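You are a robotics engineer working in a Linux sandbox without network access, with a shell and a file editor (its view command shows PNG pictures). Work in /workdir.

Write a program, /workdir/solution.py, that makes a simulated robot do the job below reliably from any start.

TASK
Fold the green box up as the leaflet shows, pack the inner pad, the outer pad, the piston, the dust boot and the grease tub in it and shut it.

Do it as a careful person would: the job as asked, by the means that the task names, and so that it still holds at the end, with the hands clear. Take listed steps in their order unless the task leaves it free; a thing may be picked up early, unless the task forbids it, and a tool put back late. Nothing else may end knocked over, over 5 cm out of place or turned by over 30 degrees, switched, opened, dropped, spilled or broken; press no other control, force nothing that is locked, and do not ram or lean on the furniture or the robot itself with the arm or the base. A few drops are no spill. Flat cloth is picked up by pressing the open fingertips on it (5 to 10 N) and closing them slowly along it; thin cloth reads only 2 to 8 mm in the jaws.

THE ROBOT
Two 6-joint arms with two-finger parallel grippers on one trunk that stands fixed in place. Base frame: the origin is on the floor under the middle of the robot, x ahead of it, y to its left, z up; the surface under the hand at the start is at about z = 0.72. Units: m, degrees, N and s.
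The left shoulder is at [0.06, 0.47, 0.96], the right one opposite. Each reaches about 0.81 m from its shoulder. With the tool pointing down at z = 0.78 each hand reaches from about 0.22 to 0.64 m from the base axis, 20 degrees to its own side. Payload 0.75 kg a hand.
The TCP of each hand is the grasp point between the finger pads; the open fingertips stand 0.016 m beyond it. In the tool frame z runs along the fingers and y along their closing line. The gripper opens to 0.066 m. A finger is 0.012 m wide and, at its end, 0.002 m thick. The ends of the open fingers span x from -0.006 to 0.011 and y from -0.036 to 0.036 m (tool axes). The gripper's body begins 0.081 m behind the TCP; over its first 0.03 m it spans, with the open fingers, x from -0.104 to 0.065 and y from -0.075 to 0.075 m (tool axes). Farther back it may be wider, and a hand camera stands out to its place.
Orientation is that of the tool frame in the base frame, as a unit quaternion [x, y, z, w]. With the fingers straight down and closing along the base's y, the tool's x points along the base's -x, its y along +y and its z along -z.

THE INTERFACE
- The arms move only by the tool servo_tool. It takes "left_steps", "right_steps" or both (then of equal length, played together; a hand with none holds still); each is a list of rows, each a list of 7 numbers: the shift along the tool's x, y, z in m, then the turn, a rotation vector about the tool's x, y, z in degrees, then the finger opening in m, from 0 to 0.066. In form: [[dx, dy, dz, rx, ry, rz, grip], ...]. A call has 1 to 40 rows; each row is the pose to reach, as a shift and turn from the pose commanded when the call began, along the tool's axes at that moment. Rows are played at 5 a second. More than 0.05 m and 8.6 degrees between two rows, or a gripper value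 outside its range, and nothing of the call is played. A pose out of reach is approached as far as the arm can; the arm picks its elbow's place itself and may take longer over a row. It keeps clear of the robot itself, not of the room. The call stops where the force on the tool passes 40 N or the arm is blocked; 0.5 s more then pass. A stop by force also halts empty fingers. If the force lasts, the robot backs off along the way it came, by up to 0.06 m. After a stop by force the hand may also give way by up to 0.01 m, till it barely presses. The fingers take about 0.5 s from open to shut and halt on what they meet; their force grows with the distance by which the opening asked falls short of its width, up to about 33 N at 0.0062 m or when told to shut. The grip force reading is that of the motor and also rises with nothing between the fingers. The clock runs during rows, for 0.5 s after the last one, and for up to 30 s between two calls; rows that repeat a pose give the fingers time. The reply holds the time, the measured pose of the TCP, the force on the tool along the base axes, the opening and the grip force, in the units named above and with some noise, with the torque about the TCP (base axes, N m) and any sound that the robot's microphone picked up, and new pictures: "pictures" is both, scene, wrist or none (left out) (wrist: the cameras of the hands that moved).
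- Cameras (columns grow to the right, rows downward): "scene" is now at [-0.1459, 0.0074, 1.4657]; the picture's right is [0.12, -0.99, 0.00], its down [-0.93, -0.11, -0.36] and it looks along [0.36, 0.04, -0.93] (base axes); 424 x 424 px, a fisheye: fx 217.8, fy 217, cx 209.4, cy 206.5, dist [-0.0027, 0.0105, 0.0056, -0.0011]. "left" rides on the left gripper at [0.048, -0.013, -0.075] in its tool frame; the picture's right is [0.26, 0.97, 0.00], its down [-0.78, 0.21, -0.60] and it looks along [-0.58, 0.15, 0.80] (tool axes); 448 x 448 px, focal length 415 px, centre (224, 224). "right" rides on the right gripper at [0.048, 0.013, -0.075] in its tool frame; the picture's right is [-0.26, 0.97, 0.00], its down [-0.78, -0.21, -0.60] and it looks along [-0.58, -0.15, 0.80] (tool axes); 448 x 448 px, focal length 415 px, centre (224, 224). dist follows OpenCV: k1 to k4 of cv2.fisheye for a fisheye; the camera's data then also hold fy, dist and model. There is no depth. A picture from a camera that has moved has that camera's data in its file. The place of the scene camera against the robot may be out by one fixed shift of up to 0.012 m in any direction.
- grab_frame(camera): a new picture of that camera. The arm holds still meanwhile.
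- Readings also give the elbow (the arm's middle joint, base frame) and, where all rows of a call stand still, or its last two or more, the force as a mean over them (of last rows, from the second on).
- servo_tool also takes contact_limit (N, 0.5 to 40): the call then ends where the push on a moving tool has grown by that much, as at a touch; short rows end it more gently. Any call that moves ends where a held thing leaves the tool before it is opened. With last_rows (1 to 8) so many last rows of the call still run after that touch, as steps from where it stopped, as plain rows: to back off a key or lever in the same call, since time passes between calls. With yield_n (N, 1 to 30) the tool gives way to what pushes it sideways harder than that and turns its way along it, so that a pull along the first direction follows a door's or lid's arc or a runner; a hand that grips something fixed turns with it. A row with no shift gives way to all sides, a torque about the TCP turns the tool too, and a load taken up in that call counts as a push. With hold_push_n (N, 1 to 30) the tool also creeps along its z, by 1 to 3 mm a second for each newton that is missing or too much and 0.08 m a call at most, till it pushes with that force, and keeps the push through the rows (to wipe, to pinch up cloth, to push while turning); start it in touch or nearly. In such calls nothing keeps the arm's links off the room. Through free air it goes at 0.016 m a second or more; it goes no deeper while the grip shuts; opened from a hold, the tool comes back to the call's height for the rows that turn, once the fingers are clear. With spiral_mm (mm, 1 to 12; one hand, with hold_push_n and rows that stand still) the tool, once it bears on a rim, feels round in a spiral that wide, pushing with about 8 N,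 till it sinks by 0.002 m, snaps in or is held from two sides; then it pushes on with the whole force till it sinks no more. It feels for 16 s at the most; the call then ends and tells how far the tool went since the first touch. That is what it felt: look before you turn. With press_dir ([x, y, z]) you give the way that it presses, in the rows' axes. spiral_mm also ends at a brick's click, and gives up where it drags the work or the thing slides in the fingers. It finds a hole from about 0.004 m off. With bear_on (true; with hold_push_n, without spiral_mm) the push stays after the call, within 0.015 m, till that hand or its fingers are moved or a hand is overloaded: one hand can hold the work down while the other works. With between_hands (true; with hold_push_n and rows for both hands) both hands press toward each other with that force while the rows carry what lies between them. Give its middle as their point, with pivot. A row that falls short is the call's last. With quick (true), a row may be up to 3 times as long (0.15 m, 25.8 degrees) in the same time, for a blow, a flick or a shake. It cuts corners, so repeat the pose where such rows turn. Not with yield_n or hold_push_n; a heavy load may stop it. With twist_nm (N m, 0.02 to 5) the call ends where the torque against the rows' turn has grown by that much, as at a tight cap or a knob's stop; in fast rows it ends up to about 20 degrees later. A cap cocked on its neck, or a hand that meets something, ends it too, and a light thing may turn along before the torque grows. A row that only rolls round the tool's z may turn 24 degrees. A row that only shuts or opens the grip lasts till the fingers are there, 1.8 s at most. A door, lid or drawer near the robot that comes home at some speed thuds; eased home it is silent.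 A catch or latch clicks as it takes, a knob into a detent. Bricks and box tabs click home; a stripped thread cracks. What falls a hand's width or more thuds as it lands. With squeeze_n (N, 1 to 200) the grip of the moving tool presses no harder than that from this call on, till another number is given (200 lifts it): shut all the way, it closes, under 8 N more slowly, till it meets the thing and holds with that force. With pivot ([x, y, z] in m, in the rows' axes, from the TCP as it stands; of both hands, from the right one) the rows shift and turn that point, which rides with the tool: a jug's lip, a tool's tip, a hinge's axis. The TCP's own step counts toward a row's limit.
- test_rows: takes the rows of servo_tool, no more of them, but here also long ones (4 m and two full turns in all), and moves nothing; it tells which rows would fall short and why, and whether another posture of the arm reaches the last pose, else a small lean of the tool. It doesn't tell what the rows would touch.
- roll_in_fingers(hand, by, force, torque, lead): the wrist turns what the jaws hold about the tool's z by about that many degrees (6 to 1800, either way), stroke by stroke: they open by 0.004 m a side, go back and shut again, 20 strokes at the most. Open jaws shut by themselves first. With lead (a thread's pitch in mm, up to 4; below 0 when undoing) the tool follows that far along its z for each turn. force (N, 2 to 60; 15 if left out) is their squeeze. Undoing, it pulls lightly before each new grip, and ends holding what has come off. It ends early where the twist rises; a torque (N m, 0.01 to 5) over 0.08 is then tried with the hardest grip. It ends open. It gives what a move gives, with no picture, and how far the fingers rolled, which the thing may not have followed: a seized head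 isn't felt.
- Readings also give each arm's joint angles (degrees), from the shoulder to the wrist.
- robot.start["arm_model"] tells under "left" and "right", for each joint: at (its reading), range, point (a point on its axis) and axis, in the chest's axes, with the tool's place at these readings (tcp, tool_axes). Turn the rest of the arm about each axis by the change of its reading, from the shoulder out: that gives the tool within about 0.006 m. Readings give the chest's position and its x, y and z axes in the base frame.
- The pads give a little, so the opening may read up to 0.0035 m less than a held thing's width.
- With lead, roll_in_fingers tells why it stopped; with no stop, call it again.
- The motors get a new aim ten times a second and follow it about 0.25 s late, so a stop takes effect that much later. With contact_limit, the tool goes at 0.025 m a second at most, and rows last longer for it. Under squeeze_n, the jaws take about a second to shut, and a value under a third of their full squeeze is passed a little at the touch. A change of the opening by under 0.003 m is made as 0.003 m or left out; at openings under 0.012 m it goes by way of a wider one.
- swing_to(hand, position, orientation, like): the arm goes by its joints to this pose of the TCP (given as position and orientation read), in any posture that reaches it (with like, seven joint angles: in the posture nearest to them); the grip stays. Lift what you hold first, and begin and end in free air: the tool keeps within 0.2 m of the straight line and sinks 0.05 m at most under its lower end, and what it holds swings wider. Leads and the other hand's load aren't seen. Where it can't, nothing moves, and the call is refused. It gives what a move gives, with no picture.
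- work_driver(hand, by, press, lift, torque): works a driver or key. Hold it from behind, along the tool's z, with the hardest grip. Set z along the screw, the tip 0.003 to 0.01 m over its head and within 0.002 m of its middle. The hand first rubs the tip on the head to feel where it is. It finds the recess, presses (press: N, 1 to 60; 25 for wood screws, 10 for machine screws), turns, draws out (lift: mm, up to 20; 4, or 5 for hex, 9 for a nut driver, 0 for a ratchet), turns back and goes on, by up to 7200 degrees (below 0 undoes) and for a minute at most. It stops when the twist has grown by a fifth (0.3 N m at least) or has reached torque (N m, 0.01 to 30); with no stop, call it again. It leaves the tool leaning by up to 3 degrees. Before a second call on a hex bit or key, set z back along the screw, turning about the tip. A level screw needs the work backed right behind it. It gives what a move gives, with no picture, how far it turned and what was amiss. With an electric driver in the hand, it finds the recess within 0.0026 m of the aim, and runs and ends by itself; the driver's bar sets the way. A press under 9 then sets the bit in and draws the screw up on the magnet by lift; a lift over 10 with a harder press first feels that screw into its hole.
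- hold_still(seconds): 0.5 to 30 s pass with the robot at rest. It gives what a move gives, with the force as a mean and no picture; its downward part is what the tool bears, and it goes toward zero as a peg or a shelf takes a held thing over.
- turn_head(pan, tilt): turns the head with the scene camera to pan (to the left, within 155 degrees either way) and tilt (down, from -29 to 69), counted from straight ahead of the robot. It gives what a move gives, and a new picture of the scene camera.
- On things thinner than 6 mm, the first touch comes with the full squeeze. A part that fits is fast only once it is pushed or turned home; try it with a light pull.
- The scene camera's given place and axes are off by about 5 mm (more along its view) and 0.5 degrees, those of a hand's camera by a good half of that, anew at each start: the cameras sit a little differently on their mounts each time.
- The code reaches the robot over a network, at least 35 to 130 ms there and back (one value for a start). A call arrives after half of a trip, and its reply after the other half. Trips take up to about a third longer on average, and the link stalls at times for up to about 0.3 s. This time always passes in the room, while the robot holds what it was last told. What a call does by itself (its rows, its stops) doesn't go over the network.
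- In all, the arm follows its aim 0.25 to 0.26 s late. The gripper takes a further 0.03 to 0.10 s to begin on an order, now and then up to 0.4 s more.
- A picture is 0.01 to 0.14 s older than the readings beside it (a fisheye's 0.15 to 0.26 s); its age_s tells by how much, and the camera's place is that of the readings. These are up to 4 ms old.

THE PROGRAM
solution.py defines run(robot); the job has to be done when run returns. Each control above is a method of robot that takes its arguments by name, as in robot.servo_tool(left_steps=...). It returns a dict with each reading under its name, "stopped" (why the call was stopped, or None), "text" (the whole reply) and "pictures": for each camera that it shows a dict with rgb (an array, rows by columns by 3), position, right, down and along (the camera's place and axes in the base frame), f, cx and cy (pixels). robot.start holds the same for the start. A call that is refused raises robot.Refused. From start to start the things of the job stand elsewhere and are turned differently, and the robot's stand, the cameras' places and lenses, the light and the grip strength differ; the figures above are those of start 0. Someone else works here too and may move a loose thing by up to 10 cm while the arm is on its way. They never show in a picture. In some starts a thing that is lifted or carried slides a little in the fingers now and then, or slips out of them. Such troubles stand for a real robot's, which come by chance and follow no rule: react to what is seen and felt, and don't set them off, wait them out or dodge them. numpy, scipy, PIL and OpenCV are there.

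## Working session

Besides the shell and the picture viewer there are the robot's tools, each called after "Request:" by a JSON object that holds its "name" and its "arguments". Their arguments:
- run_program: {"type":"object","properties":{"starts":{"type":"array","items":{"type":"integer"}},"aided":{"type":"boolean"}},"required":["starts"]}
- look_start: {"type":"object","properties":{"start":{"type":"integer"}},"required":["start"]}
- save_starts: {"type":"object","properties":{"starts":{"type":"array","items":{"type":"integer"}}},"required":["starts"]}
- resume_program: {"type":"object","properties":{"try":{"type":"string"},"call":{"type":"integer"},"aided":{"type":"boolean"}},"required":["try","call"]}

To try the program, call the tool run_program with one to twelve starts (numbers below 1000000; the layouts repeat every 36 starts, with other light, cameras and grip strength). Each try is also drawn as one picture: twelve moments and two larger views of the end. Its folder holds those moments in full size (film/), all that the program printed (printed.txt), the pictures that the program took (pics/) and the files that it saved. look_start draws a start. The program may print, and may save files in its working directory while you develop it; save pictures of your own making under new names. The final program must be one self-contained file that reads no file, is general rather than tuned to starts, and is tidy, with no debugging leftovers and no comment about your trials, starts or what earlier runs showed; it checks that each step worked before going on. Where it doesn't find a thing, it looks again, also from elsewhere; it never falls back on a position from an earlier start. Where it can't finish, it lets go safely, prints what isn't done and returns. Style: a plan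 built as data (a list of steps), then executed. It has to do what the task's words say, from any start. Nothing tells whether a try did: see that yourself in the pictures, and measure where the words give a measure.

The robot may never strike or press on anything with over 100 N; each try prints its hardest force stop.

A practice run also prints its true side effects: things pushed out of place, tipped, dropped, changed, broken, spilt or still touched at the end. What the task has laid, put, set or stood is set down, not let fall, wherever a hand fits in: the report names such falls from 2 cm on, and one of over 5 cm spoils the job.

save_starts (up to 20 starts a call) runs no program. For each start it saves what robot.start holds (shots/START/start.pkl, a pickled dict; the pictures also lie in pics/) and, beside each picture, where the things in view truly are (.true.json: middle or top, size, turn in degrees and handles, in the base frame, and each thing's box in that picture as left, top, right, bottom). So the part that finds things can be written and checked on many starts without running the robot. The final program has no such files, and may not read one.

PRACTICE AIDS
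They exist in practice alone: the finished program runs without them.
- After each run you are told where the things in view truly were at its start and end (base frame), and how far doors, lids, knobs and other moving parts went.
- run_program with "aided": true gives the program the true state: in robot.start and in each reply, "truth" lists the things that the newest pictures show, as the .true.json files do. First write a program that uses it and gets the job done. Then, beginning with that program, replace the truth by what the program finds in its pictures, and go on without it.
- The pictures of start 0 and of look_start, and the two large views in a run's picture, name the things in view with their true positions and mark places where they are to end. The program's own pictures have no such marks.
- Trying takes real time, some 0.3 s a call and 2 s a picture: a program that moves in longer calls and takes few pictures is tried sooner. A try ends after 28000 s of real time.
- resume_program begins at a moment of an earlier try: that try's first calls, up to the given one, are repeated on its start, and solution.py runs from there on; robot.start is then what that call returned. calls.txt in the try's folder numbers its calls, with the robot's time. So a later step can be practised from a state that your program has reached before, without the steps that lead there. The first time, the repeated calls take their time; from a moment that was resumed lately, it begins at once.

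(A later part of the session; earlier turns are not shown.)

```bash
cd /workdir && cat src/m_crease.py src/n_ears.py src/o_front.py
```

```text
# ---------------------------------------------------------------- creasing a panel while the other hand holds its neighbour flat
# A crease's axes: origin on the table under the hinge, x toward the panel that stays flat, z up.
# A flat panel is first pinched up by its edge. Once it keeps a small angle, the outer finger gets under it and takes it along its arc.
# Card springs back, so it is bent too far and held there for some seconds.

LEANS = (0, -8, 8, -16, 16, -24, 24, -32, 32)
YIELD, CREASE_MOMENT = 14., 1.25


def set_of(bend, held=False):
    """The angle that a crease keeps after it was bent this far."""
    return max(0., (.655 if held else .56) * (bend - YIELD))


def crease_axes(name, along):
    """A crease's axes in the flat blank, at a distance along its hinge."""
    _, point, axis, _ = PANELS[name]
    return frame(np.array([np.cross(axis, EZ), axis, EZ]).T, point * (1, 1, 0) + axis * along)


def crease_size(name):
    """How far a panel stands out from its hinge, and the force at its edge that bends it."""
    outline = PANELS[name][3]
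    corners = apply(inv(crease_axes(name, 0)), np.c_[outline, np.zeros(len(outline))])
    length = -corners[:, 0].min()
    return length, CREASE_MOMENT * np.ptp(corners[:, 1]) / length


def face_point(radius, angle):
    """A point of a folded panel's outer face, in its crease's axes."""
    c, s = np.cos(np.radians(angle)), np.sin(np.radians(angle))
    return vec(-radius * c - CARD / 2 * s, 0, CARD / 2 + radius * s - CARD / 2 * c)


def jaw_pose(crease, point, tilt, width, lean, side, finger):
    """The tool's pose with its inner (1) or outer (-1) fingertip at a point. It tilts about the hinge, and leans along it."""
    z = turn(EY, tilt) @ turn(EX, lean) @ -EZ
    lowest = .0047 * abs(np.sin(np.radians(lean)))
    return crease @ tool_pose(point + turn(EY, tilt) @ EZ * lowest, z, side * turn(EY, tilt) @ EX, side * finger, width)


def pinch_stroke(crease, length, start, lean, side, goal=40.):
    """The inner fingertip presses the flat neighbour, the outer one squeezes the edge, and the hand tilts about the first."""
    inner = vec(WIDE - .0045 + face_point(length, start)[0], 0, CARD)
    press, push = crease[:3, :3] @ (0, 0, -15), crease[:3, :3] @ (4, 0, -14)

    def reach(bend):
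        x, _, z = face_point(length, bend) - inner
        return np.degrees(np.arctan2(z, -x)), np.hypot(x, z)

    def at(height, tilt, width):
        return jaw_pose(crease, inner + EZ * height, tilt, width, lean, side, 1)

    above, near, down = (at(height, -3.2, WIDE) for height in (.065, .01, 0))
    path = [(reach(bend)[0] - reach(start)[0] - 3.2, reach(bend)[1]) for bend in np.linspace(start, goal, 7)]
    over = [Way(at(0, tilt, width), width - .011, push, .02, width) for tilt, width in path]
    over[0].wait, over[-1].wait = 2, 2
    free = at(0, path[-1][0], WIDE)
    return ([Way(above, WIDE), Way(near, WIDE)], [Way(down, WIDE, step=.004), Way(down, WIDE, press, wait=1), *over],
            [Way(free, WIDE, press / 2, wait=1), Way(raised(free, .015), WIDE), Way(raised(near, .025), WIDE)])


def rub_stroke(crease, length, force, lean, side, goal=58.):
    """The outer fingertip comes down on the table, bears on the panel's edge and takes it up by friction."""
    def at(point, bend=0.):
        return jaw_pose(crease, point, -4 + .25 * bend, WIDE, lean, side, -1)

    def push(size, slant):
        return crease[:3, :3] @ turn(EY, slant) @ EX * size

    foot = vec(-length - .007, 0, 0)
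    up = [Way(at(foot), WIDE, push(4, 90), .004, wait=1), Way(at(foot + EX * .007), WIDE, push(1.6 * force, 35), .003, wait=2)]
    up += [Way(at(face_point(length, bend), bend), WIDE, push(force * (1.5 + .7 * bend / goal), max(0, bend - 25)), .005) for bend in np.linspace(4, goal, 9)]
    up[-1].wait = 2
    return ([Way(at(foot + EZ * .07), WIDE), Way(at(foot + EZ * .01), WIDE)], up,
            [Way(at(face_point(length, goal) + (-.022, 0, .005), goal), WIDE), Way(at(foot + EZ * .05), WIDE)])


def arc_stroke(crease, length, force, start, goal, tilt, lean, side):
    """The outer finger gets under the panel's edge, takes it along its arc, and lets it come back."""
    first = np.clip(face_point(length, start)[2] - .001, .004, .012)

    def at(bend, gap=0., height=0.):
        overlap = np.interp(bend, (30, 80), (first, .012))
        by_edge = face_point(length, bend) + overlap * (turn(EY, tilt) @ (.1, 0, -1))
        by_tip = face_point(length - overlap, bend)
        point = by_edge + (by_tip - by_edge) * np.interp(bend - tilt, (80, 95), (0, 1))
        return jaw_pose(crease, point + (-gap, 0, height), tilt, WIDE, lean, side, -1)

    def push(bend):
        size = np.interp(bend, (0, 35, 70, 130), (2.5 + force, 3.5 + force, 2 + force, 1.4 * force))
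        return crease[:3, :3] @ turn(EY, max(0, bend - 90)) @ EX * size

    angles = [a for a in (*range(11, 50, 7), *range(54, 180, 9)) if start + 3 < a < goal - 3] + [goal]
    up = [Way(at(start, .008), WIDE, step=.006), Way(at(start), WIDE, push(start) * (start < 30), .004, wait=1)]
    up += [Way(at(bend), WIDE, push(bend), .006 if bend < 40 else .012) for bend in angles]
    rest = max(set_of(goal), start, 30)
    back = [Way(at(bend), WIDE, push(bend) * (bend - rest) / (goal - rest), .015) for bend in np.arange(goal - 15, rest, -15)]
    return [Way(at(start, .008, .05), WIDE), Way(at(start, .008, .008), WIDE)], up, back + [Way(at(rest, .008), WIDE), Way(at(rest, .008, .05), WIDE)]


def play(room, hand, parts, linger=0., squeeze=200):
    """Plays a stroke of three parts: the way there, the work, and, after holding the card bent for a while, the way back."""
    rig, (toward, work, back) = room.rig, parts
    room.travel(hand, toward[0].pose, toward[0].grip)
    rig.follow(hand, toward[1:])
    rig.settle(hand)
    done = rig.follow(hand, work, squeeze_n=squeeze)
    sync(rig, room, 'work', hand)  # DEV
    if done and linger:
        done = rig.press_home(hand, work[-1].force, linger)
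        sync(rig, room, 'held', hand)  # DEV
    if not done:
        back = [Way(rig.arm[hand].aim, back[-1].grip, wait=1), Way(raised(rig.arm[hand].aim, .05), back[-1].grip)]
    return rig.follow(hand, back, squeeze_n=200) and done


def lift_options(room, name, alongs):
    start, length = room.angles.get(name, 0.), crease_size(name)[0]
    return [(abs(lean) / 8 + .2 * k, pinch_stroke(room.box @ crease_axes(name, along), length, start, lean, side))
            for k, along in enumerate(alongs) for lean in LEANS[:7] for side in (1, -1)], (name, PANELS[name][0])


def arc_options(room, name, alongs, goal):
    start = max(3., room.angles.get(name, 0.))
    return [(abs(lean) / 20 + .2 * k + abs(tilt + 5) / 8, arc_stroke(room.box @ crease_axes(name, along), *crease_size(name), start, goal, tilt, lean, side))
            for k, along in enumerate(alongs) for tilt in (-5, -2) for lean in LEANS for side in (1, -1)], (name, PANELS[name][0])


def crease(room, name, spots, alongs, goal, linger, least):
    """The right hand holds the panel's neighbour at one of some spots. The left one bends the panel until it keeps the least angle."""
    if room.angles.get(name, 0.) >= least:
        return
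    hold(room, 'right', PANELS[name][0], spots, -EY, [lift_options(room, name, alongs), arc_options(room, name, alongs, goal)])
    for _ in range(4):
        if room.angles.get(name, 0.) < 4:
            play(room, 'left', room.best('left', *lift_options(room, name, alongs), name), squeeze=10)
            room.angles[name] = 12.
        else:
            play(room, 'left', room.best('left', *arc_options(room, name, alongs, goal), name), linger)
            room.angles[name] = set_of(goal, linger > 4)
        inspect(room, 'left', (name,))
        if room.angles[name] >= least:
            return let_go(room, 'right')
    raise Trouble(f'it stands at {room.angles[name]:.0f} degrees')


# ---------------------------------------------------------------- folding an ear in
# An ear's axes: origin at the foot of its hinge, x along the side wall, y into the box, z up the hinge.
# One finger sweeps round the hinge behind the ear, and then pinches it to the wall against the other.

EAR_TOP = .0457


def ear_axes(room, name):
    side = PANELS[name][0]
    across, along = np.sign(PANELS[side][1][0]), -np.sign(PANELS[name][1][1])
    T = room.box @ panel_frames(room.angles)[side]
    return apply(T, (PANELS[side][1][0], PANELS[name][1][1], CARD / 2)), T[:3, :3] @ np.array([along * EY, EZ, across * EX]).T


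def ear_stroke(foot, axes, z, side, start, goal, radius=.035, depth=.016):
    """The stroke that takes an ear from start to goal and back until it stands free."""
    wall, inward, up = axes.T
    R = tool_pose(np.zeros(3), z, side * inward * (1, 1, 0))[:3, :3]
    pusher, other = (finger_end(depth) * (1, s, 1) @ R.T for s in (side, -side))
    closing = side * R[:, 1]

    def pushing(angle, gap):
        c, s = np.cos(np.radians(angle)), np.sin(np.radians(angle))
        along, behind = -c * wall + s * inward, -s * wall - c * inward
        out = np.interp(angle, (-50, 0), (.025, radius))
        tip = foot + up * (EAR_TOP - depth) + along * (out - (pusher @ along).mean()) + behind * (CARD / 2 + gap - (pusher @ behind).min())
        return tip, (np.dot(tip - foot, inward) + (other @ inward).max() + CARD / 2) / np.dot(closing, inward)

    def at(angle, gap=0., height=0.):
        tip, width = pushing(angle, gap)
        if angle < 90:
            width = pushing(min(90, angle + 40), gap)[1]
        width = np.clip(width + np.interp(angle, (100, 135), (.012, -.001)), 0, WIDE)
        return frame(R, tip + EZ * height - R @ (TIP + EY * side * width / 2)), width

    first = min(start, 0) if start < 40 else start
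    ways = [at(first, .008, .05), at(first, .008, -.004)] + [at(a, 0, np.interp(a, (40, 110), (-.004, 0))) for a in np.arange(first, goal, 11.)] + [at(goal)]
    stroke = [Way(pose, width, step=.01 if k else .025) for k, (pose, width) in enumerate(ways)]
    stroke[-1].grip, stroke[-1].wait = 0., 3
    return stroke + [Way(*at(a, gap, height), step=.015) for a, gap, height in ((160, 0, 0), (140, 0, 0), (120, 0, 0), (100, .002, 0), (90, .004, .005), (90, .004, .05))]


def ear_options(room, name, goal=172):
    foot, axes = ear_axes(room, name)
    outward, wall = unit(-axes[:, 1] * (1, 1, 0)), axes[:, 0]
    options = []
    for tilt in (8, 0, -8):
        for lean in (-16, -24, -32, -39):
            z = -unit(EZ + outward * np.tan(np.radians(tilt)) + wall * np.tan(np.radians(lean)))
            options += [(abs(lean) / 20 + (8 - tilt) / 16, ear_stroke(foot, axes, z, side, room.angles.get(name, 0.), goal)) for side in (1, -1)]
    return options, (name, PANELS[name][0])


def fold_ear(room, name, least=74):
    """One hand holds the floor and backs the side wall, and the other takes the ear round."""
    if room.angles.get(name, 0.) >= least:
        return
    side, (x, y, _) = PANELS[name][0], np.sign(PANELS[name][1])
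    hand = 'left' if y > 0 else 'right'
    room.angles[side] = 84.
    hold(room, OTHER[hand], 'floor', [(x * .1045, -y * far) for far in (.055, .04, .028, .015)], -y * EY, [ear_options(room, name)], backing=True)
    for _ in range(2):
        stroke = room.best(hand, *ear_options(room, name), name)
        room.travel(hand, stroke[0].pose, stroke[0].grip)
        if room.rig.follow(hand, stroke[1:-12]) and room.rig.follow(hand, stroke[-12:-6], squeeze_n=12):
            sync(room.rig, room, name, hand)  # DEV
            room.rig.follow(hand, stroke[-6:], squeeze_n=200)
        back_off(room, hand)
        room.angles[name] = 90.
        inspect(room, hand, (name,))
        if room.angles[name] >= least:
            return let_go(room, OTHER[hand])
    raise Trouble(f'it stands at {room.angles[name]:.0f} degrees')


def upright_options(room, name):
    """Strokes that push a side wall in until its ears stand on the floor."""
    outward, options = np.sign(PANELS[name][1][0]) * EX, []
    for along in (-.04, -.015, .015, .04):
        for lean in LEANS:
            for tilt in (10, 0):
                for y in (EY, -EY):
                    R = tool_pose(np.zeros(3), -(EZ + outward * np.tan(np.radians(tilt)) + EY * np.tan(np.radians(lean))), y)[:3, :3]
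                    shut = np.vstack([finger_end(.015 / -R[2, 2]) * (1, s, 1) for s in (1, -1)]) @ R.T
                    far, near = (room.box @ frame(R, outward * (x - (shut @ outward).min()) + (0, along, .034) - R @ TIP) for x in (.124, .099))
                    options.append((abs(lean) / 20 + (10 - tilt) / 10, [Way(raised(far, .05), 0.), Way(far, 0.), Way(near, 0., room.box[:3, :3] @ outward * -2, .005, wait=1),
                                                                         Way(far, 0., step=.012), Way(raised(far, .05), 0.)]))
    return options, (name,)


def set_upright(room, name, least=87):
    """A side wall stays where it is left, within some degrees, and must not lean out when the inner wall comes down over its ear."""
    if room.angles[name] < 90:
        hold(room, 'left', 'floor', [(0, .04), (0, 0)], EY, [upright_options(room, name)])
        stroke = room.best('right', *upright_options(room, name), name)
        room.travel('right', stroke[0].pose, 0.)
        room.rig.follow('right', stroke[1:])
        room.angles[name] = 91.
        inspect(room, 'right', (name,))
        let_go(room, 'left')
    if room.angles[name] < least:
        raise Trouble(f'it stands at {room.angles[name]:.0f} degrees')


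# ---------------------------------------------------------------- raising the front wall and rolling the inner wall over
# The tool leans out over the front, so that its fingers are a ramp under the inner wall's edge.

INNER_HINGE, INNER_EDGE = -.1315, -.1763
FRONT_WALL = ('front', 'top', 'inner', 'floor', 'fearL', 'fearR')


def front_frames(front, top, inner):
    return panel_frames({'front': front, 'top': top, 'inner': inner})


def front_jaws(room, tip, tilt, lean, side, finger, width):
    """The tool's pose with its inner (1) or outer (-1) fingertip at a point of the box."""
    R = turn(EX, tilt)
    lowest = .0047 * abs(np.sin(np.radians(lean)))
    return room.box @ tool_pose(tip + R @ EZ * lowest, R @ turn(EY, lean) @ -EZ, side * R @ EY, side * finger, width)


def under_edge(along, shape, overlap, slope):
    """Where a fingertip is that carries the inner wall's edge on a face rising at this slope, or pushes the wall once that is steeper."""
    T = front_frames(*shape)['inner']
    steep = np.radians(max(slope, sum(shape)))
    return apply(T, (along, INNER_EDGE, 0)) + overlap * vec(0, np.cos(steep), -np.sin(steep))


def scoop_stroke(room, along, lean, side, tilt=36, goal=80):
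    """The outer fingertip gets under the edge and swings the front wall up."""
    def at(tip, push=(0, 0), step=.025):
        return Way(front_jaws(room, tip, tilt, lean, side, -1, .03), .03, room.box[:3, :3] @ (0, *push), step)

    slope, (start, top, inner) = 84 - tilt, (room.angles.get(name, 0.) for name in ('front', 'top', 'inner'))
    foot = under_edge(along, (start, top, inner), .013, slope)
    foot[2] = max(foot[2], .004)
    arc = [under_edge(along, (front, min(26, top + .5 * (front - start)), inner + min(6, .3 * (front - start))), .013, slope) for front in np.linspace(start + 5, goal, 9)]
    stroke = [at(foot + (0, -.025, .07)), at(foot + (0, -.025, .01)), at(foot - EY * .025, step=.005), at(foot, step=.006)]
    stroke += [at(tip, (2, 1), .012) for tip in arc]
    rest = under_edge(along, (set_of(goal) - 8, top, inner), .005, slope)
    return stroke + [at(tip, step=.02) for tip in arc[-2:3:-1]] + [at(rest), at(rest + (0, -.025, .01)), at(rest + (0, -.03, .05))]


def roll_stroke(room, along, lean, side):
    """The inner fingertip stands the front wall up, wipes the inner wall over and down until its tabs meet the floor,
    and lands on the floor before it. The outer finger backs the front wall."""
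    def at(front, top, inner, reach, push, shift=(0, 0, 0), step=.01):
        angle = front + top + inner
        tilt = np.interp(angle, (170, 205, 240), (35, 8, -12))
        tip = under_edge(along, (front, top, inner), INNER_HINGE - INNER_EDGE - reach, 113 - tilt) + shift
        tip = tip - turn(EX, tilt)[:, 1] * np.interp(angle, (150, 200), (.002, 0))
        width = np.clip(backed(tip, tilt) + np.interp(angle, (190, 215), (.008, 0)), .018, WIDE - .002)
        return Way(front_jaws(room, tip, tilt, lean, side, 1, width), width, room.box[:3, :3] @ (0, *push), step, wait=int(front > 85))

    front, top, inner = (room.angles[name] for name in ('front', 'top', 'inner'))
    stroke = [at(front, top, inner, .025, (0, 0), shift, .025) for shift in ((0, -.05, .04), (0, -.025, 0))]
    stroke += [at(max(front, angle), top + more, inner + more, .02, (more * .5, 0)) for angle, more in ((0, 0), (50, 2), (66, 4), (80, 5), (89, 7))]
    stroke += [at(90, max(top + 7, shape[0]), max(inner + 7, shape[1]), reach, push) for *shape, reach, push in (
        (42, 15, .022, (5, -3)), (62, 17, .025, (3, -6)), (82, 20, .028, (1, -8)), (96, 26, .031, (2, -7)), (98, 40, .035, (3, -5)),
        (98, 52, .04, (4, -3)), (98, 59, .047, (4, -3)))]
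    return stroke


def backed(tip, tilt):
    """The opening at which the outer finger touches the upright front wall, with the inner fingertip at a point."""
    _, closing, up = turn(EX, tilt).T
    corner = vec(0, -.078, .0497) - tip
    by_tip = (tip[1] + .078) / closing[1]
    return max(by_tip, -np.dot(corner, closing) - .1 * max(0, np.dot(corner, up))) if np.dot(corner, up) > 0 else by_tip


def seat_way(room, along, lean, side, tilt, push):
    """The fingers squeeze the inner wall home."""
    tip = vec(along, -.066, .004)
    width = backed(tip, tilt)
    return Way(front_jaws(room, tip, tilt, lean, side, 1, width), 0., room.box[:3, :3] @ (0, *push), .005, width, 5)


def front_options(stroke_of, room):
    return [(abs(lean) / 20 + abs(along) * 10, stroke_of(room, along, lean, side)) for along in (0, -.02, .02) for lean in LEANS[:7] for side in (1, -1)]


def lift_front(room):
    """Takes the inner wall's edge off the table; the bend goes into the crease behind it."""
    crease = room.box @ frame(p=(0, -.0034, 0)) @ crease_axes('top', 0)
    options = [(abs(lean) / 8, rub_stroke(crease, .0482, crease_size('inner')[1], lean, side)) for lean in LEANS[:5] for side in (1, -1)]
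    play(room, 'right', room.best('right', options, FRONT_WALL, 'inner wall'))
    room.angles.update(top=16., inner=3.)
    inspect(room, 'right', ('top',))


def raise_front(room):
    stroke = room.best('right', front_options(scoop_stroke, room), FRONT_WALL, 'front wall')
    room.travel('right', stroke[0].pose, stroke[0].grip)
    room.rig.follow('right', stroke[:2])
    room.rig.settle('right')
    room.rig.follow('right', stroke[2:])
    back_off(room, 'right')
    room.angles.update(front=35., top=15., inner=3.)
    inspect(room, 'right', ('front', 'top'))


def roll_over(room):
    """Rolls the inner wall over, and pinches it until its creases have given way."""
    rig = room.rig
    options = [(abs(lean) / 20 + abs(along) * 10, roll_stroke(room, along, lean, side) + [seat_way(room, along, lean, side, tilt, (2, -3)) for tilt in (-12, -5)])
               for along in (0, -.02, .02) for lean in LEANS[:7] for side in (1, -1)]
    above, *roll, pinch, again = room.best('right', options, FRONT_WALL, 'inner wall')
    room.travel('right', above.pose, above.grip)
    rolled = rig.follow('right', roll, squeeze_n=200)
    sync(rig, room, 'roll', 'right')  # DEV
    if rolled and rig.follow('right', [pinch]):
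        rig.wait(9)
        rig.follow('right', [again])
        rig.wait(4)
        sync(rig, room, 'pinch', 'right')  # DEV
        rig.follow('right', [Way(again.pose, .035, wait=2), Way(raised(again.pose, .1), .035)])
    back_off(room, 'right')
    room.angles.update(front=90., top=72., inner=107.)
    inspect(room, 'right', ('top',))


def seat_tabs(room):
    """Pinches the double wall lightly and pushes it down, until its tabs click into their slots."""
    rig = room.rig
    poses = [room.box @ tool_pose((0, -.0733, .02), turn(EX, -3) @ -EZ, side * EY) for side in (1, -1)]
    above, down = room.best('right', [(0, [Way(raised(pose, .07), .03), Way(pose, .03)]) for pose in poses], FRONT_WALL, 'inner wall')
    room.travel('right', above.pose, .03)
    rig.follow('right', [down])
    rig.settle('right')
    for squeeze, pushes in ((7, (0, 0, 8, 16)), (14, (0, 12, 24))):
        for push in pushes:
            if rig.clicks < 2:
                rig.follow('right', [Way(down.pose, 0., -EZ * push, wait=7)], squeeze_n=squeeze)
                sync(rig, room, 'seat', 'right')  # DEV
    rig.follow('right', [Way(rig.arm['right'].pose, .03, wait=2), above], squeeze_n=200)
    room.angles.update(front=89., top=80., inner=100.)
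    inspect(room, 'right', near=('front',))


def fold_front(room):
    """The left hand holds the floor, and the right one takes the front wall on from where it stands."""
    if room.rig.clicks >= 2:
        return
    hold(room, 'left', 'floor', [(0, .055), (0, .04)], EY, lean=34)
    for _ in range(7):
        front, top, inner = (room.angles.get(name, 0.) for name in FRONT)
        if front + top + inner > 240:
            seat_tabs(room)
        elif front > 22:
            roll_over(room)
        elif under_edge(0, (front, top, inner), 0, 0)[2] > .005:
            raise_front(room)
        else:
            lift_front(room)
        if room.rig.clicks >= 2:
            return let_go(room, 'left')
    raise Trouble('the tabs have not clicked')
```

```bash
cd /workdir && cat src/f_rig.py src/g_room.py
```

```text
# ---------------------------------------------------------------- the robot

STIFFNESS = vec(200, 280, 380, 40, 100, 20)
FRICTION = vec(.15, 1.1, .45, .3, .35, .25)
SAG = vec(0, 2.7, .7, 0, 0, 0)


class Trouble(Exception):
    """A step did not work."""


class Arm:
    """What is known of one arm: its readings, its last command, and how both differ from the truth."""

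    def __init__(self, hand):
        self.hand = hand
        self.errors = np.zeros(15)
        self.mount = CAMERA[hand]
        self.lead = np.array([-FRICTION, FRICTION])
        self.way = np.zeros(6)
        self.astray = False
        self.q = self.goal = self.command = self.read = self.grip = self.width = None

    def true_pose(self, q, errors=None):
        e = self.errors if errors is None else errors
        return frame(p=e[6:9]) @ links(self.hand, q + np.degrees(e[:6]))[0] @ nudge(e[9:])

    def joints(self, T, like=None):
        """The joint readings at which the tool truly has the pose T."""
        e = self.errors
        q = joints_for(self.hand, frame(p=-e[6:9]) @ T @ inv(nudge(e[9:])), like)
        return None if q is None else q - np.degrees(e[:6])

    @property
    def pose(self):
        return self.true_pose(self.q)

    @property
    def aim(self):
        return self.true_pose(self.goal)

    def push(self, q, force):
        """How far the joints must be told to go on for the fingertips to push with this force."""
        J = jacobian(self.hand, q)
        lever = links(self.hand, q)[0][:3, :3] @ TIP
        return np.degrees(J.T @ np.r_[force, np.cross(lever, force)] / STIFFNESS)

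    def sag(self, q):
        T, points, axes = links(self.hand, q)
        return SAG * (np.cross(apply(T, (0, 0, -.1)) - points, EZ) * axes).sum(1)

    def ahead(self, q):
        """The lead that the joints need against their sag, and against their friction the way that they go now."""
        return self.sag(q) + self.lead.mean(0) + self.way * (self.lead[1] - self.lead[0]) / 2

    def resting(self):
        """The command that a stop leaves behind: it holds the arm where it is."""
        return links(self.hand, self.q + self.sag(self.q))[0]


def between(A, B, grip):
    """As few rows as will take the tool from one commanded pose to another."""
    D = inv(A) @ B
    n = int(max(np.linalg.norm(D[:3, 3]) / .049, np.degrees(np.linalg.norm(rotvec(D[:3, :3]))) / 8.5)) + 1
    return [(blend(A, B, k / n), grip) for k in range(1, n + 1)]


class Rig:
    """Moves the tools along true paths, and takes pictures."""

    def __init__(self, robot):
        self.robot = robot
        self.arm = {h: Arm(h) for h in HANDS}
        self.scene_error, self.carrying, self.clicks = np.eye(4), False, 0
        self.log = []
        self.take(robot.start)
        for arm in self.arm.values():
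            arm.command, arm.goal, arm.grip = arm.read, arm.q, arm.width

    def take(self, reply):
        self.reply = reply
        self.clicks += str(reply.get('heard')).count('click')
        for h, arm in self.arm.items():
            q = np.delete(reply[h + '_joint angles'], 2)
            arm.read = frame(Rotation.from_quat(reply[h + '_orientation']).as_matrix(), reply[h + '_position'])
            J = jacobian(h, q)[:3]
            miss = arm.read[:3, 3] - links(h, q)[0][:3, 3]
            arm.q = q + np.degrees(J.T @ np.linalg.solve(J @ J.T + .05 * np.eye(3), miss))
            arm.width, arm.force = reply[h + '_gripper_width'], np.array(reply[h + '_contact_force'])
        self.log.append(dict(reply={k: v for k, v in reply.items() if k != 'pictures'}, n=self.robot.n, state=dump_state(self), scene_error=self.scene_error, clicks=self.clicks, arms={h: pickle.loads(pickle.dumps(vars(a))) for h, a in self.arm.items()}))  # DEV

    def swing(self, hand, T, like=None):
        arm = self.arm[hand]
        q = joints_for(hand, T, like)
        self.take(self.robot.swing_to(hand=hand, position=T[:3, 3].tolist(), orientation=Rotation.from_matrix(T[:3, :3]).as_quat().tolist(),
                                      like=np.insert(q, 2, 0).tolist()))
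        arm.way, arm.command, arm.goal, arm.astray = np.zeros(6), T, q, False

    def send(self, tracks, **options):
        """Plays commanded poses with openings, a list for each hand. Card that gives way between the fingers does not end it."""
        length = max(map(len, tracks.values()))
        tracks = {h: track + track[-1:] * (length - len(track)) for h, track in tracks.items()}
        done, slips = 0, 0
        while done < length:
            count = min(40, length - done)
            for h, track in tracks.items():
                for k in range(1, count):
                    if np.linalg.norm(rotvec(self.arm[h].command[:3, :3].T @ track[done + k][0][:3, :3])) > np.radians(100):
                        count = min(count, k)
            steps = {}
            for h, track in tracks.items():
                moves = [(inv(self.arm[h].command) @ T, grip) for T, grip in track[done:done + count]]
                steps[h + '_steps'] = [[*D[:3, 3].tolist(), *np.degrees(rotvec(D[:3, :3])).tolist(), float(grip)] for D, grip in moves]
                self.arm[h].command, self.arm[h].grip = track[done + count - 1]
            self.take(self.robot.servo_tool(**steps, **options))
            stopped = self.reply['stopped']
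            if stopped or any('out of reach' in key for key in self.reply): print('stopped:', stopped, [v for k, v in self.reply.items() if 'out of reach' in k])  # DEV
            if stopped and 'left the tool' in stopped and not self.carrying and slips < 4:
                row = done + max(0, int(re.search(r'\d+', stopped)[0]) - 2)
                rest = {h: tracks[h][row:] if h in tracks else [(arm.command, arm.grip)] for h, arm in self.arm.items()}
                for h, arm in self.arm.items():
                    arm.command = arm.resting()
                    rest[h] = between(arm.command, *rest[h][0]) + rest[h][1:]
                length = max(map(len, rest.values()))
                tracks, done, slips = {h: track + track[-1:] * (length - len(track)) for h, track in rest.items()}, 0, slips + 1
            elif stopped or any('out of reach' in key for key in self.reply):
                for h in HANDS if stopped else tracks:
                    arm = self.arm[h]
                    arm.command, arm.goal, arm.way, arm.astray = arm.resting(), arm.q, np.zeros(6), True
                return False
            else:
                done += count
        return True

    def track(self, hand, joints, grip=None, force=None, after=()):
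        """The commands that take the joints through these readings, after some that are still to be sent."""
        arm = self.arm[hand]
        grips = np.broadcast_to(arm.grip if grip is None else grip, len(joints))
        forces = np.broadcast_to(np.zeros(3) if force is None else force, (len(joints), 3))
        rows, last, held = [], after[-1][0] if after else arm.command, arm.goal.copy()
        for q, grip, force in zip(joints, grips, forces):
            moved = np.abs(q - held) > .12
            arm.way, held = np.where(moved, np.sign(q - held), arm.way), np.where(moved, q, held)
            T = links(hand, q + arm.ahead(q) + arm.push(q, force))[0]
            rows += between(last, T, grip)
            last = T
        arm.goal = joints[-1]
        return rows

    def line(self, hand, poses, step=.025):
        """Joint readings along straight lines through these true poses."""
        arm = self.arm[hand]
        A, joints = arm.aim, [arm.goal]
        for B in poses:
            n = int(max(np.linalg.norm(B[:3, 3] - A[:3, 3]) / step, np.degrees(np.linalg.norm(rotvec(A[:3, :3].T @ B[:3, :3]))) / min(6.5, step * 500))) + 1
            for k in range(1, n + 1):
                joints.append(arm.joints(blend(A, B, k / n), joints[-1]))
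                if slack(joints[-1]) < -1:
                    raise Trouble(f'the {hand} hand cannot reach {B[:3, 3].round(3)}')
            A = B
        return joints[1:]

    def sweep(self, hand, q):
        """Joint readings along a straight line in the joints."""
        start = self.arm[hand].goal
        poses = [links(hand, start + (q - start) * s)[0] for s in np.linspace(0, 1, 13)]
        cost = max(max(np.linalg.norm(B[:3, 3] - A[:3, 3]) / .04, np.degrees(np.linalg.norm(rotvec(A[:3, :3].T @ B[:3, :3]))) / 7.5)
                   for A, B in zip(poses, poses[1:]))
        n = int(12 * cost) + 1
        return [start + (q - start) * k / n for k in range(1, n + 1)]

    def move(self, hand, poses, step=.025, grip=None, force=None, **options):
        poses = poses if isinstance(poses, list) else [poses]
        return self.send({hand: self.track(hand, self.line(hand, poses, step), grip, force)}, **options)

    def follow(self, hand, stroke, **options):
        """Goes through the points of a stroke; the opening changes in steps that the fingers can make."""
        arm, rows = self.arm[hand], []
        before = given = arm.grip
        for way in stroke:
            joints, grips = self.line(hand, [way.pose], way.step), []
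            for grip in np.linspace(before, way.grip, len(joints) + 1)[1:]:
                if abs(grip - given) >= .003 or grip == way.grip in (0, WIDE):
                    given = grip
                grips.append(given)
            rows += self.track(hand, joints, grips, way.force, rows)
            rows += rows[-1:] * way.wait
            before = way.grip
        return self.send({hand: rows}, **options)

    def wait(self, seconds):
        self.take(self.robot.hold_still(seconds=seconds))

    def press_home(self, hand, force, seconds, most=20.):
        """Stays at the goal for a while, pushing along a force as hard as it takes for the fingertips to be there."""
        arm, way = self.arm[hand], unit(force)
        for _ in range(int(seconds / 1.5)):
            miss = np.dot(apply(arm.aim, TIP) - apply(arm.pose, TIP), way)
            force = way * np.clip(np.dot(force, way) + 700 * miss, 0, most)
            if not self.send({hand: self.track(hand, [arm.goal], force=force) * 5}):
                return False
        return True

    def settle(self, hand, within=.0012, tries=3):
        """In free air: brings the joints to their goal, and learns their friction on the way."""
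        arm = self.arm[hand]
        for _ in range(tries):
            miss = arm.goal - arm.q
            if np.linalg.norm(apply(arm.aim, TIP) - apply(arm.pose, TIP)) < within:
                break
            for j in np.flatnonzero(np.abs(miss) > .1):
                if arm.way[j]:
                    arm.lead[int(arm.way[j] > 0), j] += .5 * miss[j]
                arm.way[j] = np.sign(miss[j])
            self.send({hand: self.track(hand, [arm.goal])})

    def look(self, camera):
        """A new picture, with the camera where it truly is."""
        reply = self.robot.grab_frame(camera=camera)
        view = View(reply['pictures'][camera])
        if camera == 'scene':
            view.pose = view.pose @ self.scene_error
        else:
            arm = self.arm[camera]
            view.hand, view.q = camera, arm.q
            view.pose = arm.pose @ arm.mount
            view.hidden = finger_mask(view, arm.mount, arm.width)
        self.log.append(dict(snap=camera, pic=reply['pictures'][camera], truth=reply.get('truth'), pose=view.pose, hidden=np.packbits(view.hidden > 0), q=getattr(view, 'q', None)))  # DEV
        return view


def tool_pose(tip, z, y, finger=0, width=0.):
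    """The tool's pose with a fingertip (the one at +y or -y; 0 for the middle) at tip, its z as given and its y as near to y as may be."""
    z = unit(z)
    y = unit(np.asarray(y, float) - z * np.dot(y, z))
    R = np.array([np.cross(y, z), y, z]).T
    return frame(R, tip - R @ (TIP + EY * finger * width / 2))


PARK = {h: tool_pose((.33, .47 * SIDE[h], 1.03), -EZ, EY) for h in HANDS}


def calibrate(rig, views, scene, pose):
    """Finds the errors of both arms' readings, and of the scene camera's place, from pictures of the flat blank. Gives the blank's pose."""
    for h, arm in rig.arm.items():
        arm.mount = find_mount(h, [v for v in views if v.hand == h])
    spread = np.r_[np.tile(np.r_[np.radians([.8, 1, 1, 2.5, 2, 2.5]), [.004] * 3, [.004] * 3, [.006] * 3], 2), .02, .02, .05]

    def unpack(x):
        return {'left': x[:15], 'right': x[15:30]}, frame(turn(EZ, yaw_of(pose) + np.degrees(x[32])), pose[:3, 3] + (x[30], x[31], 0))

    x, seen = np.zeros(33), []
    for rough in (True, False):
        errors, box = unpack(x)
        seen = []
        for view in views:
            arm = rig.arm[view.hand]
            view.pose, view.hidden = arm.true_pose(view.q, errors[view.hand]) @ arm.mount, finger_mask(view, arm.mount, WIDE)
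            guess = find_box(view, (), box, .07, 9)[0] if rough else box
            fit = Fit(view, guess, box_spread=(1e-5, .01), camera_spread=(.02, 4.), reaches=(24, 16, 12, 8, 5, 3, 3) if rough else (8, 5, 3, 3))
            if fit.count > 60 and fit.share > .6:
                spread_of_view = np.linalg.inv(fit.information[6:, 6:] + np.eye(6)) + np.diag([.0005 ** 2] * 3 + [.0015 ** 2] * 3)
                seen.append((view, inv(fit.camera) @ fit.pose, np.linalg.cholesky(np.linalg.inv(spread_of_view)).T))

        def misses(x):
            errors, box = unpack(x)
            out = [x / spread]
            for view, box_in_camera, weight in seen:
                arm = rig.arm[view.hand]
                D = box_in_camera @ inv(box) @ arm.true_pose(view.q, errors[view.hand]) @ arm.mount
                out.append(weight @ np.r_[D[:3, 3], cv2.Rodrigues(D[:3, :3])[0][:, 0]])
            return np.concatenate(out)

        for scale in (100, 10, 3, 3):
            r = misses(x)
            J = np.array([(misses(x + 1e-6 * e) - r) / 1e-6 for e in np.eye(33)]).T
            w = np.r_[np.ones(33), np.repeat(1 / (1 + (r[33:].reshape(-1, 6) ** 2).mean(1) / scale ** 2), 6)]
            x = x - np.linalg.solve(J.T @ (J * w[:, None]), J.T @ (w * r))
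    errors, box = unpack(x)
    for h, arm in rig.arm.items():
        arm.errors = errors[h]
    print('calibration', [v.hand[0] for v, _, _ in seen], np.sqrt((r[33:].reshape(-1, 6) ** 2).mean(1)).round(1))  # DEV
    for view in views:
        view.pose = rig.arm[view.hand].true_pose(view.q) @ rig.arm[view.hand].mount
    given = scene.pose
    scene.pose = box @ inv(pose) @ given
    fit = Fit(scene, box, box_spread=(1e-5, .01), camera_spread=(.01, .7))
    rig.scene_error = inv(given) @ fit.camera
    scene.pose = fit.camera
    return box, {h: sum(v.hand == h for v, _, _ in seen) for h in HANDS}


# ---------------------------------------------------------------- keeping clear

def _hand_balls():
    """Balls that cover a hand, in its tool axes: x, y, z, radius, and the finger that each rides on."""
    balls = [(x, y, -85, 15, 0) for x in (-10, 10) for y in range(-63, 64, 21)]
    balls += [(x, y, -79, 16, 0) for x in (33, 52) for y in (-18, 0, 18)]
    balls += [(x, 0, -114, 26, 0) for x in (-82, -56, -30)]
    balls += [(0, 0, z, radius, 0) for z, radius in ((-128, 42), (-163, 46), (-200, 44))]
    for s in (-1, 1):
        for up in (2, 8, 15, 23, 33, 45, 60):
            radius = 1.5 + .18 * up
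            balls += [(x, s * (1 + .26 * up), 16 - up, radius, s) for x in (-2.5 - .36 * up + radius, 3, 8.2 + .3 * up - radius)]
    balls = np.array(balls, float)
    return balls[:, :3] / 1000, balls[:, 3] / 1000, balls[:, 4]


BALL_POINT, BALL_RADIUS, BALL_FINGER = _hand_balls()
ARM_SHARES = np.linspace(.12, 1, 8)[:, None]
RADII = np.r_[BALL_RADIUS, .056, .056, .053, .044, .04, .04, .04, .04]
ON_FINGER = np.r_[BALL_FINGER != 0, np.zeros(len(ARM_SHARES), bool)]
NO_LOAD = np.zeros((0, 4))


def arm_balls(arm, q, width):
    """The middles of the balls that cover a hand and its forearm."""
    _, points, _ = links(arm.hand, q)
    hand = apply(arm.true_pose(q), BALL_POINT + np.outer(BALL_FINGER, EY) * width / 2)
    return np.vstack([hand, points[3] + (points[2] - points[3]) * ARM_SHARES])


class Way:
    """A point of a stroke: the tool's pose, the opening asked, the push, the length of a row on the way there,
    the opening expected, how many rows it stays, and where the box, with the other hand on it, has been slid to by then."""

    def __init__(self, pose, grip, force=(0, 0, 0), step=.025, width=None, wait=0, box=None):
        self.pose, self.grip, self.force, self.step, self.wait, self.box = pose, grip, np.asarray(force, float), step, wait, box
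        self.width = grip if width is None else width


def raised(pose, height):
    return frame(p=EZ * height) @ pose


class Room:
    """What stands on the bench, and the motions that keep clear of it."""

    def __init__(self, rig):
        self.rig = rig
        rig.room = self  # DEV
        self.box, self.angles = None, {}
        self.bench, self.parts, self.views = None, {}, []
        self.load = {h: NO_LOAD for h in HANDS}

    def panels(self, but=(), above=0.):
        frames = panel_frames(self.angles)
        return [block(self.box @ frames[name], (*outline.min(0), 0), (*outline.max(0), CARD))
                for name, (_, _, _, outline) in PANELS.items()
                if name not in but and self.box is not None and (outline @ frames[name][2, :2]).max() + frames[name][2, 3] > above - CARD]

    def gauge(self, hand, touch=None, beside=None):
        """A function that tells how clear a posture is. The fingers may meet the bench and what touch names.
        The other hand is where it stands now, or at the point beside."""
        arm, other = (self.rig.arm[h] for h in (hand, OTHER[hand]))
        others = arm_balls(other, other.joints(beside.pose), beside.width) if beside else arm_balls(other, other.q, other.width)
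        fixed = [DECK] + [PARTS[name].solid(pose) for name, pose in self.parts.items() if name not in (touch or ())]
        for_body = [BENCH] + self.panels()
        for_fingers = for_body if touch is None else self.panels(touch, .008)
        load = self.load[hand]

        def clearance(q, width, box=None):
            balls = arm_balls(arm, q, width)
            gaps = np.minimum(distances(balls, fixed), self.bench.clearance(balls))
            if box is not None:
                balls = apply(self.box @ inv(box), balls)
            gaps = np.minimum(gaps, (cdist(balls, others) - RADII).min(1) - .004) - RADII
            body = distances(balls[~ON_FINGER], for_body) - RADII[~ON_FINGER]
            fingers = distances(balls[ON_FINGER], for_fingers) - RADII[ON_FINGER]
            least = min(gaps.min(), body.min(), fingers.min())
            if len(load):
                held = apply(arm.true_pose(q), load[:, :3])
                least = min(least, (np.minimum(distances(held, fixed + for_fingers), self.bench.clearance(held)) - load[:, 3]).min())
            return least
        return clearance

    def choose(self, hand, options, touch=(), beside=None, room=.012):
        """The best of some strokes, each given with a cost of its own, as (cost, stroke); the stroke is None if none will do.
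        A stroke is a list of points, or a tuple of such lists."""
        arm, clearance = self.rig.arm[hand], self.gauge(hand, touch, beside)
        best = (np.inf, None)
        for cost, stroke in sorted(options, key=lambda option: option[0]):
            if cost >= best[0]:
                break
            joints, free, ways = [None], np.inf, sum(stroke, []) if isinstance(stroke, tuple) else stroke
            for way in ways:
                joints.append(arm.joints(way.pose, joints[-1]))
                free = min(free, slack(joints[-1]))
                if free < 3.5 or joints[-1][4] * joints[1][4] < 0:
                    break
            else:
                cost += 3 * max(0, 1 - free / 14) + abs(joints[1][5] - arm.goal[5]) / 1500
                gap = min(clearance(q, way.width, way.box) for q, way in zip(joints[1:], ways)) if cost < best[0] else 0
                cost += 5 * max(0, 1 - gap / room)
                if gap > .001 and cost < best[0]:
                    best = (cost, stroke)
                    self.note = f'cost {cost:.2f} slack {free:.0f} gap {gap * 1000:.0f} q {joints[1].round()}'  # DEV
        return best

    def pair(self, holder, holds, held, jobs):
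        """The hold that goes best with the other hand's jobs, each given as (options, touch). Gives (cost of all, hold)."""
        costs = sorted((self.choose(holder, [option], held) for option in holds), key=lambda pair: pair[0])
        best = (np.inf, None)
        for cost, stroke in costs[:16]:
            for options, touch in jobs:
                if cost < best[0]:
                    cost += self.choose(OTHER[holder], options, touch, stroke[-1])[0]
            if cost < best[0]:
                best = (cost, stroke)
        return best

    def best(self, hand, options, touch, what):
        stroke = self.choose(hand, options, touch)[1]
        if stroke is None:
            raise Trouble(f'the {hand} hand cannot get at the {what}')
        print(what, hand, (stroke[0][0] if isinstance(stroke, tuple) else stroke[0]).pose[:3, 2].round(2), self.note)  # DEV
        return stroke

    def travel(self, hand, goal, grip=None):
        """Takes a hand through free air to a pose."""
        arm, clearance = self.rig.arm[hand], self.gauge(hand)
        if arm.astray:
            self.rig.swing(hand, raised(arm.read, .01), arm.q)
        grip = arm.grip if grip is None else grip
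        width = max(grip, arm.width)
        start, end, park = arm.goal, arm.joints(goal), arm.joints(PARK[hand])
        ends = [clearance(q, width) for q in (start, end)]

        def lifted(q, height):
            pose = arm.true_pose(q)
            return arm.joints(frame(p=(0, SIDE[hand] * height[1], height[0])) @ pose, q)

        def worst(route):
            legs = [a + (b - a) * s for a, b in zip(route, route[1:]) for s in np.linspace(0, 1, 3 + int(np.abs(b - a).max() / 5))]
            return min(clearance(q, width) for q in legs)

        heights = ((.04, 0), (.06, .05), (.1, .02), (.1, .1), (.16, .08), (.14, .18))
        routes = [[start, end]] + [[start, lifted(start, h), lifted(end, h), end] for h in heights]
        routes += [[start, lifted(start, h), np.r_[park[:5], (start[5] + end[5]) / 2], lifted(end, h), end] for h in heights]
        best = (-np.inf, None)
        for route in routes:
            if all(q is not None for q in route) and min(map(slack, route[1:])) > 1:
                best = max(best, (worst(route), route), key=lambda pair: pair[0])
                if best[0] > min(.02, min(ends) - .001):
                    break
        if best[0] < min(.003, min(ends) - .002):
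            raise Trouble(f'the {hand} hand finds no free way')
        rows = []
        for q in best[1][1:]:
            rows += self.rig.track(hand, self.rig.sweep(hand, q), grip, after=rows)
        if not self.rig.send({hand: rows}):
            raise Trouble(f'the {hand} hand was stopped on its way')

    def park(self, hand):
        if self.rig.arm[hand].astray or np.linalg.norm(self.rig.arm[hand].aim - PARK[hand]) > .01:
            self.travel(hand, PARK[hand])
```

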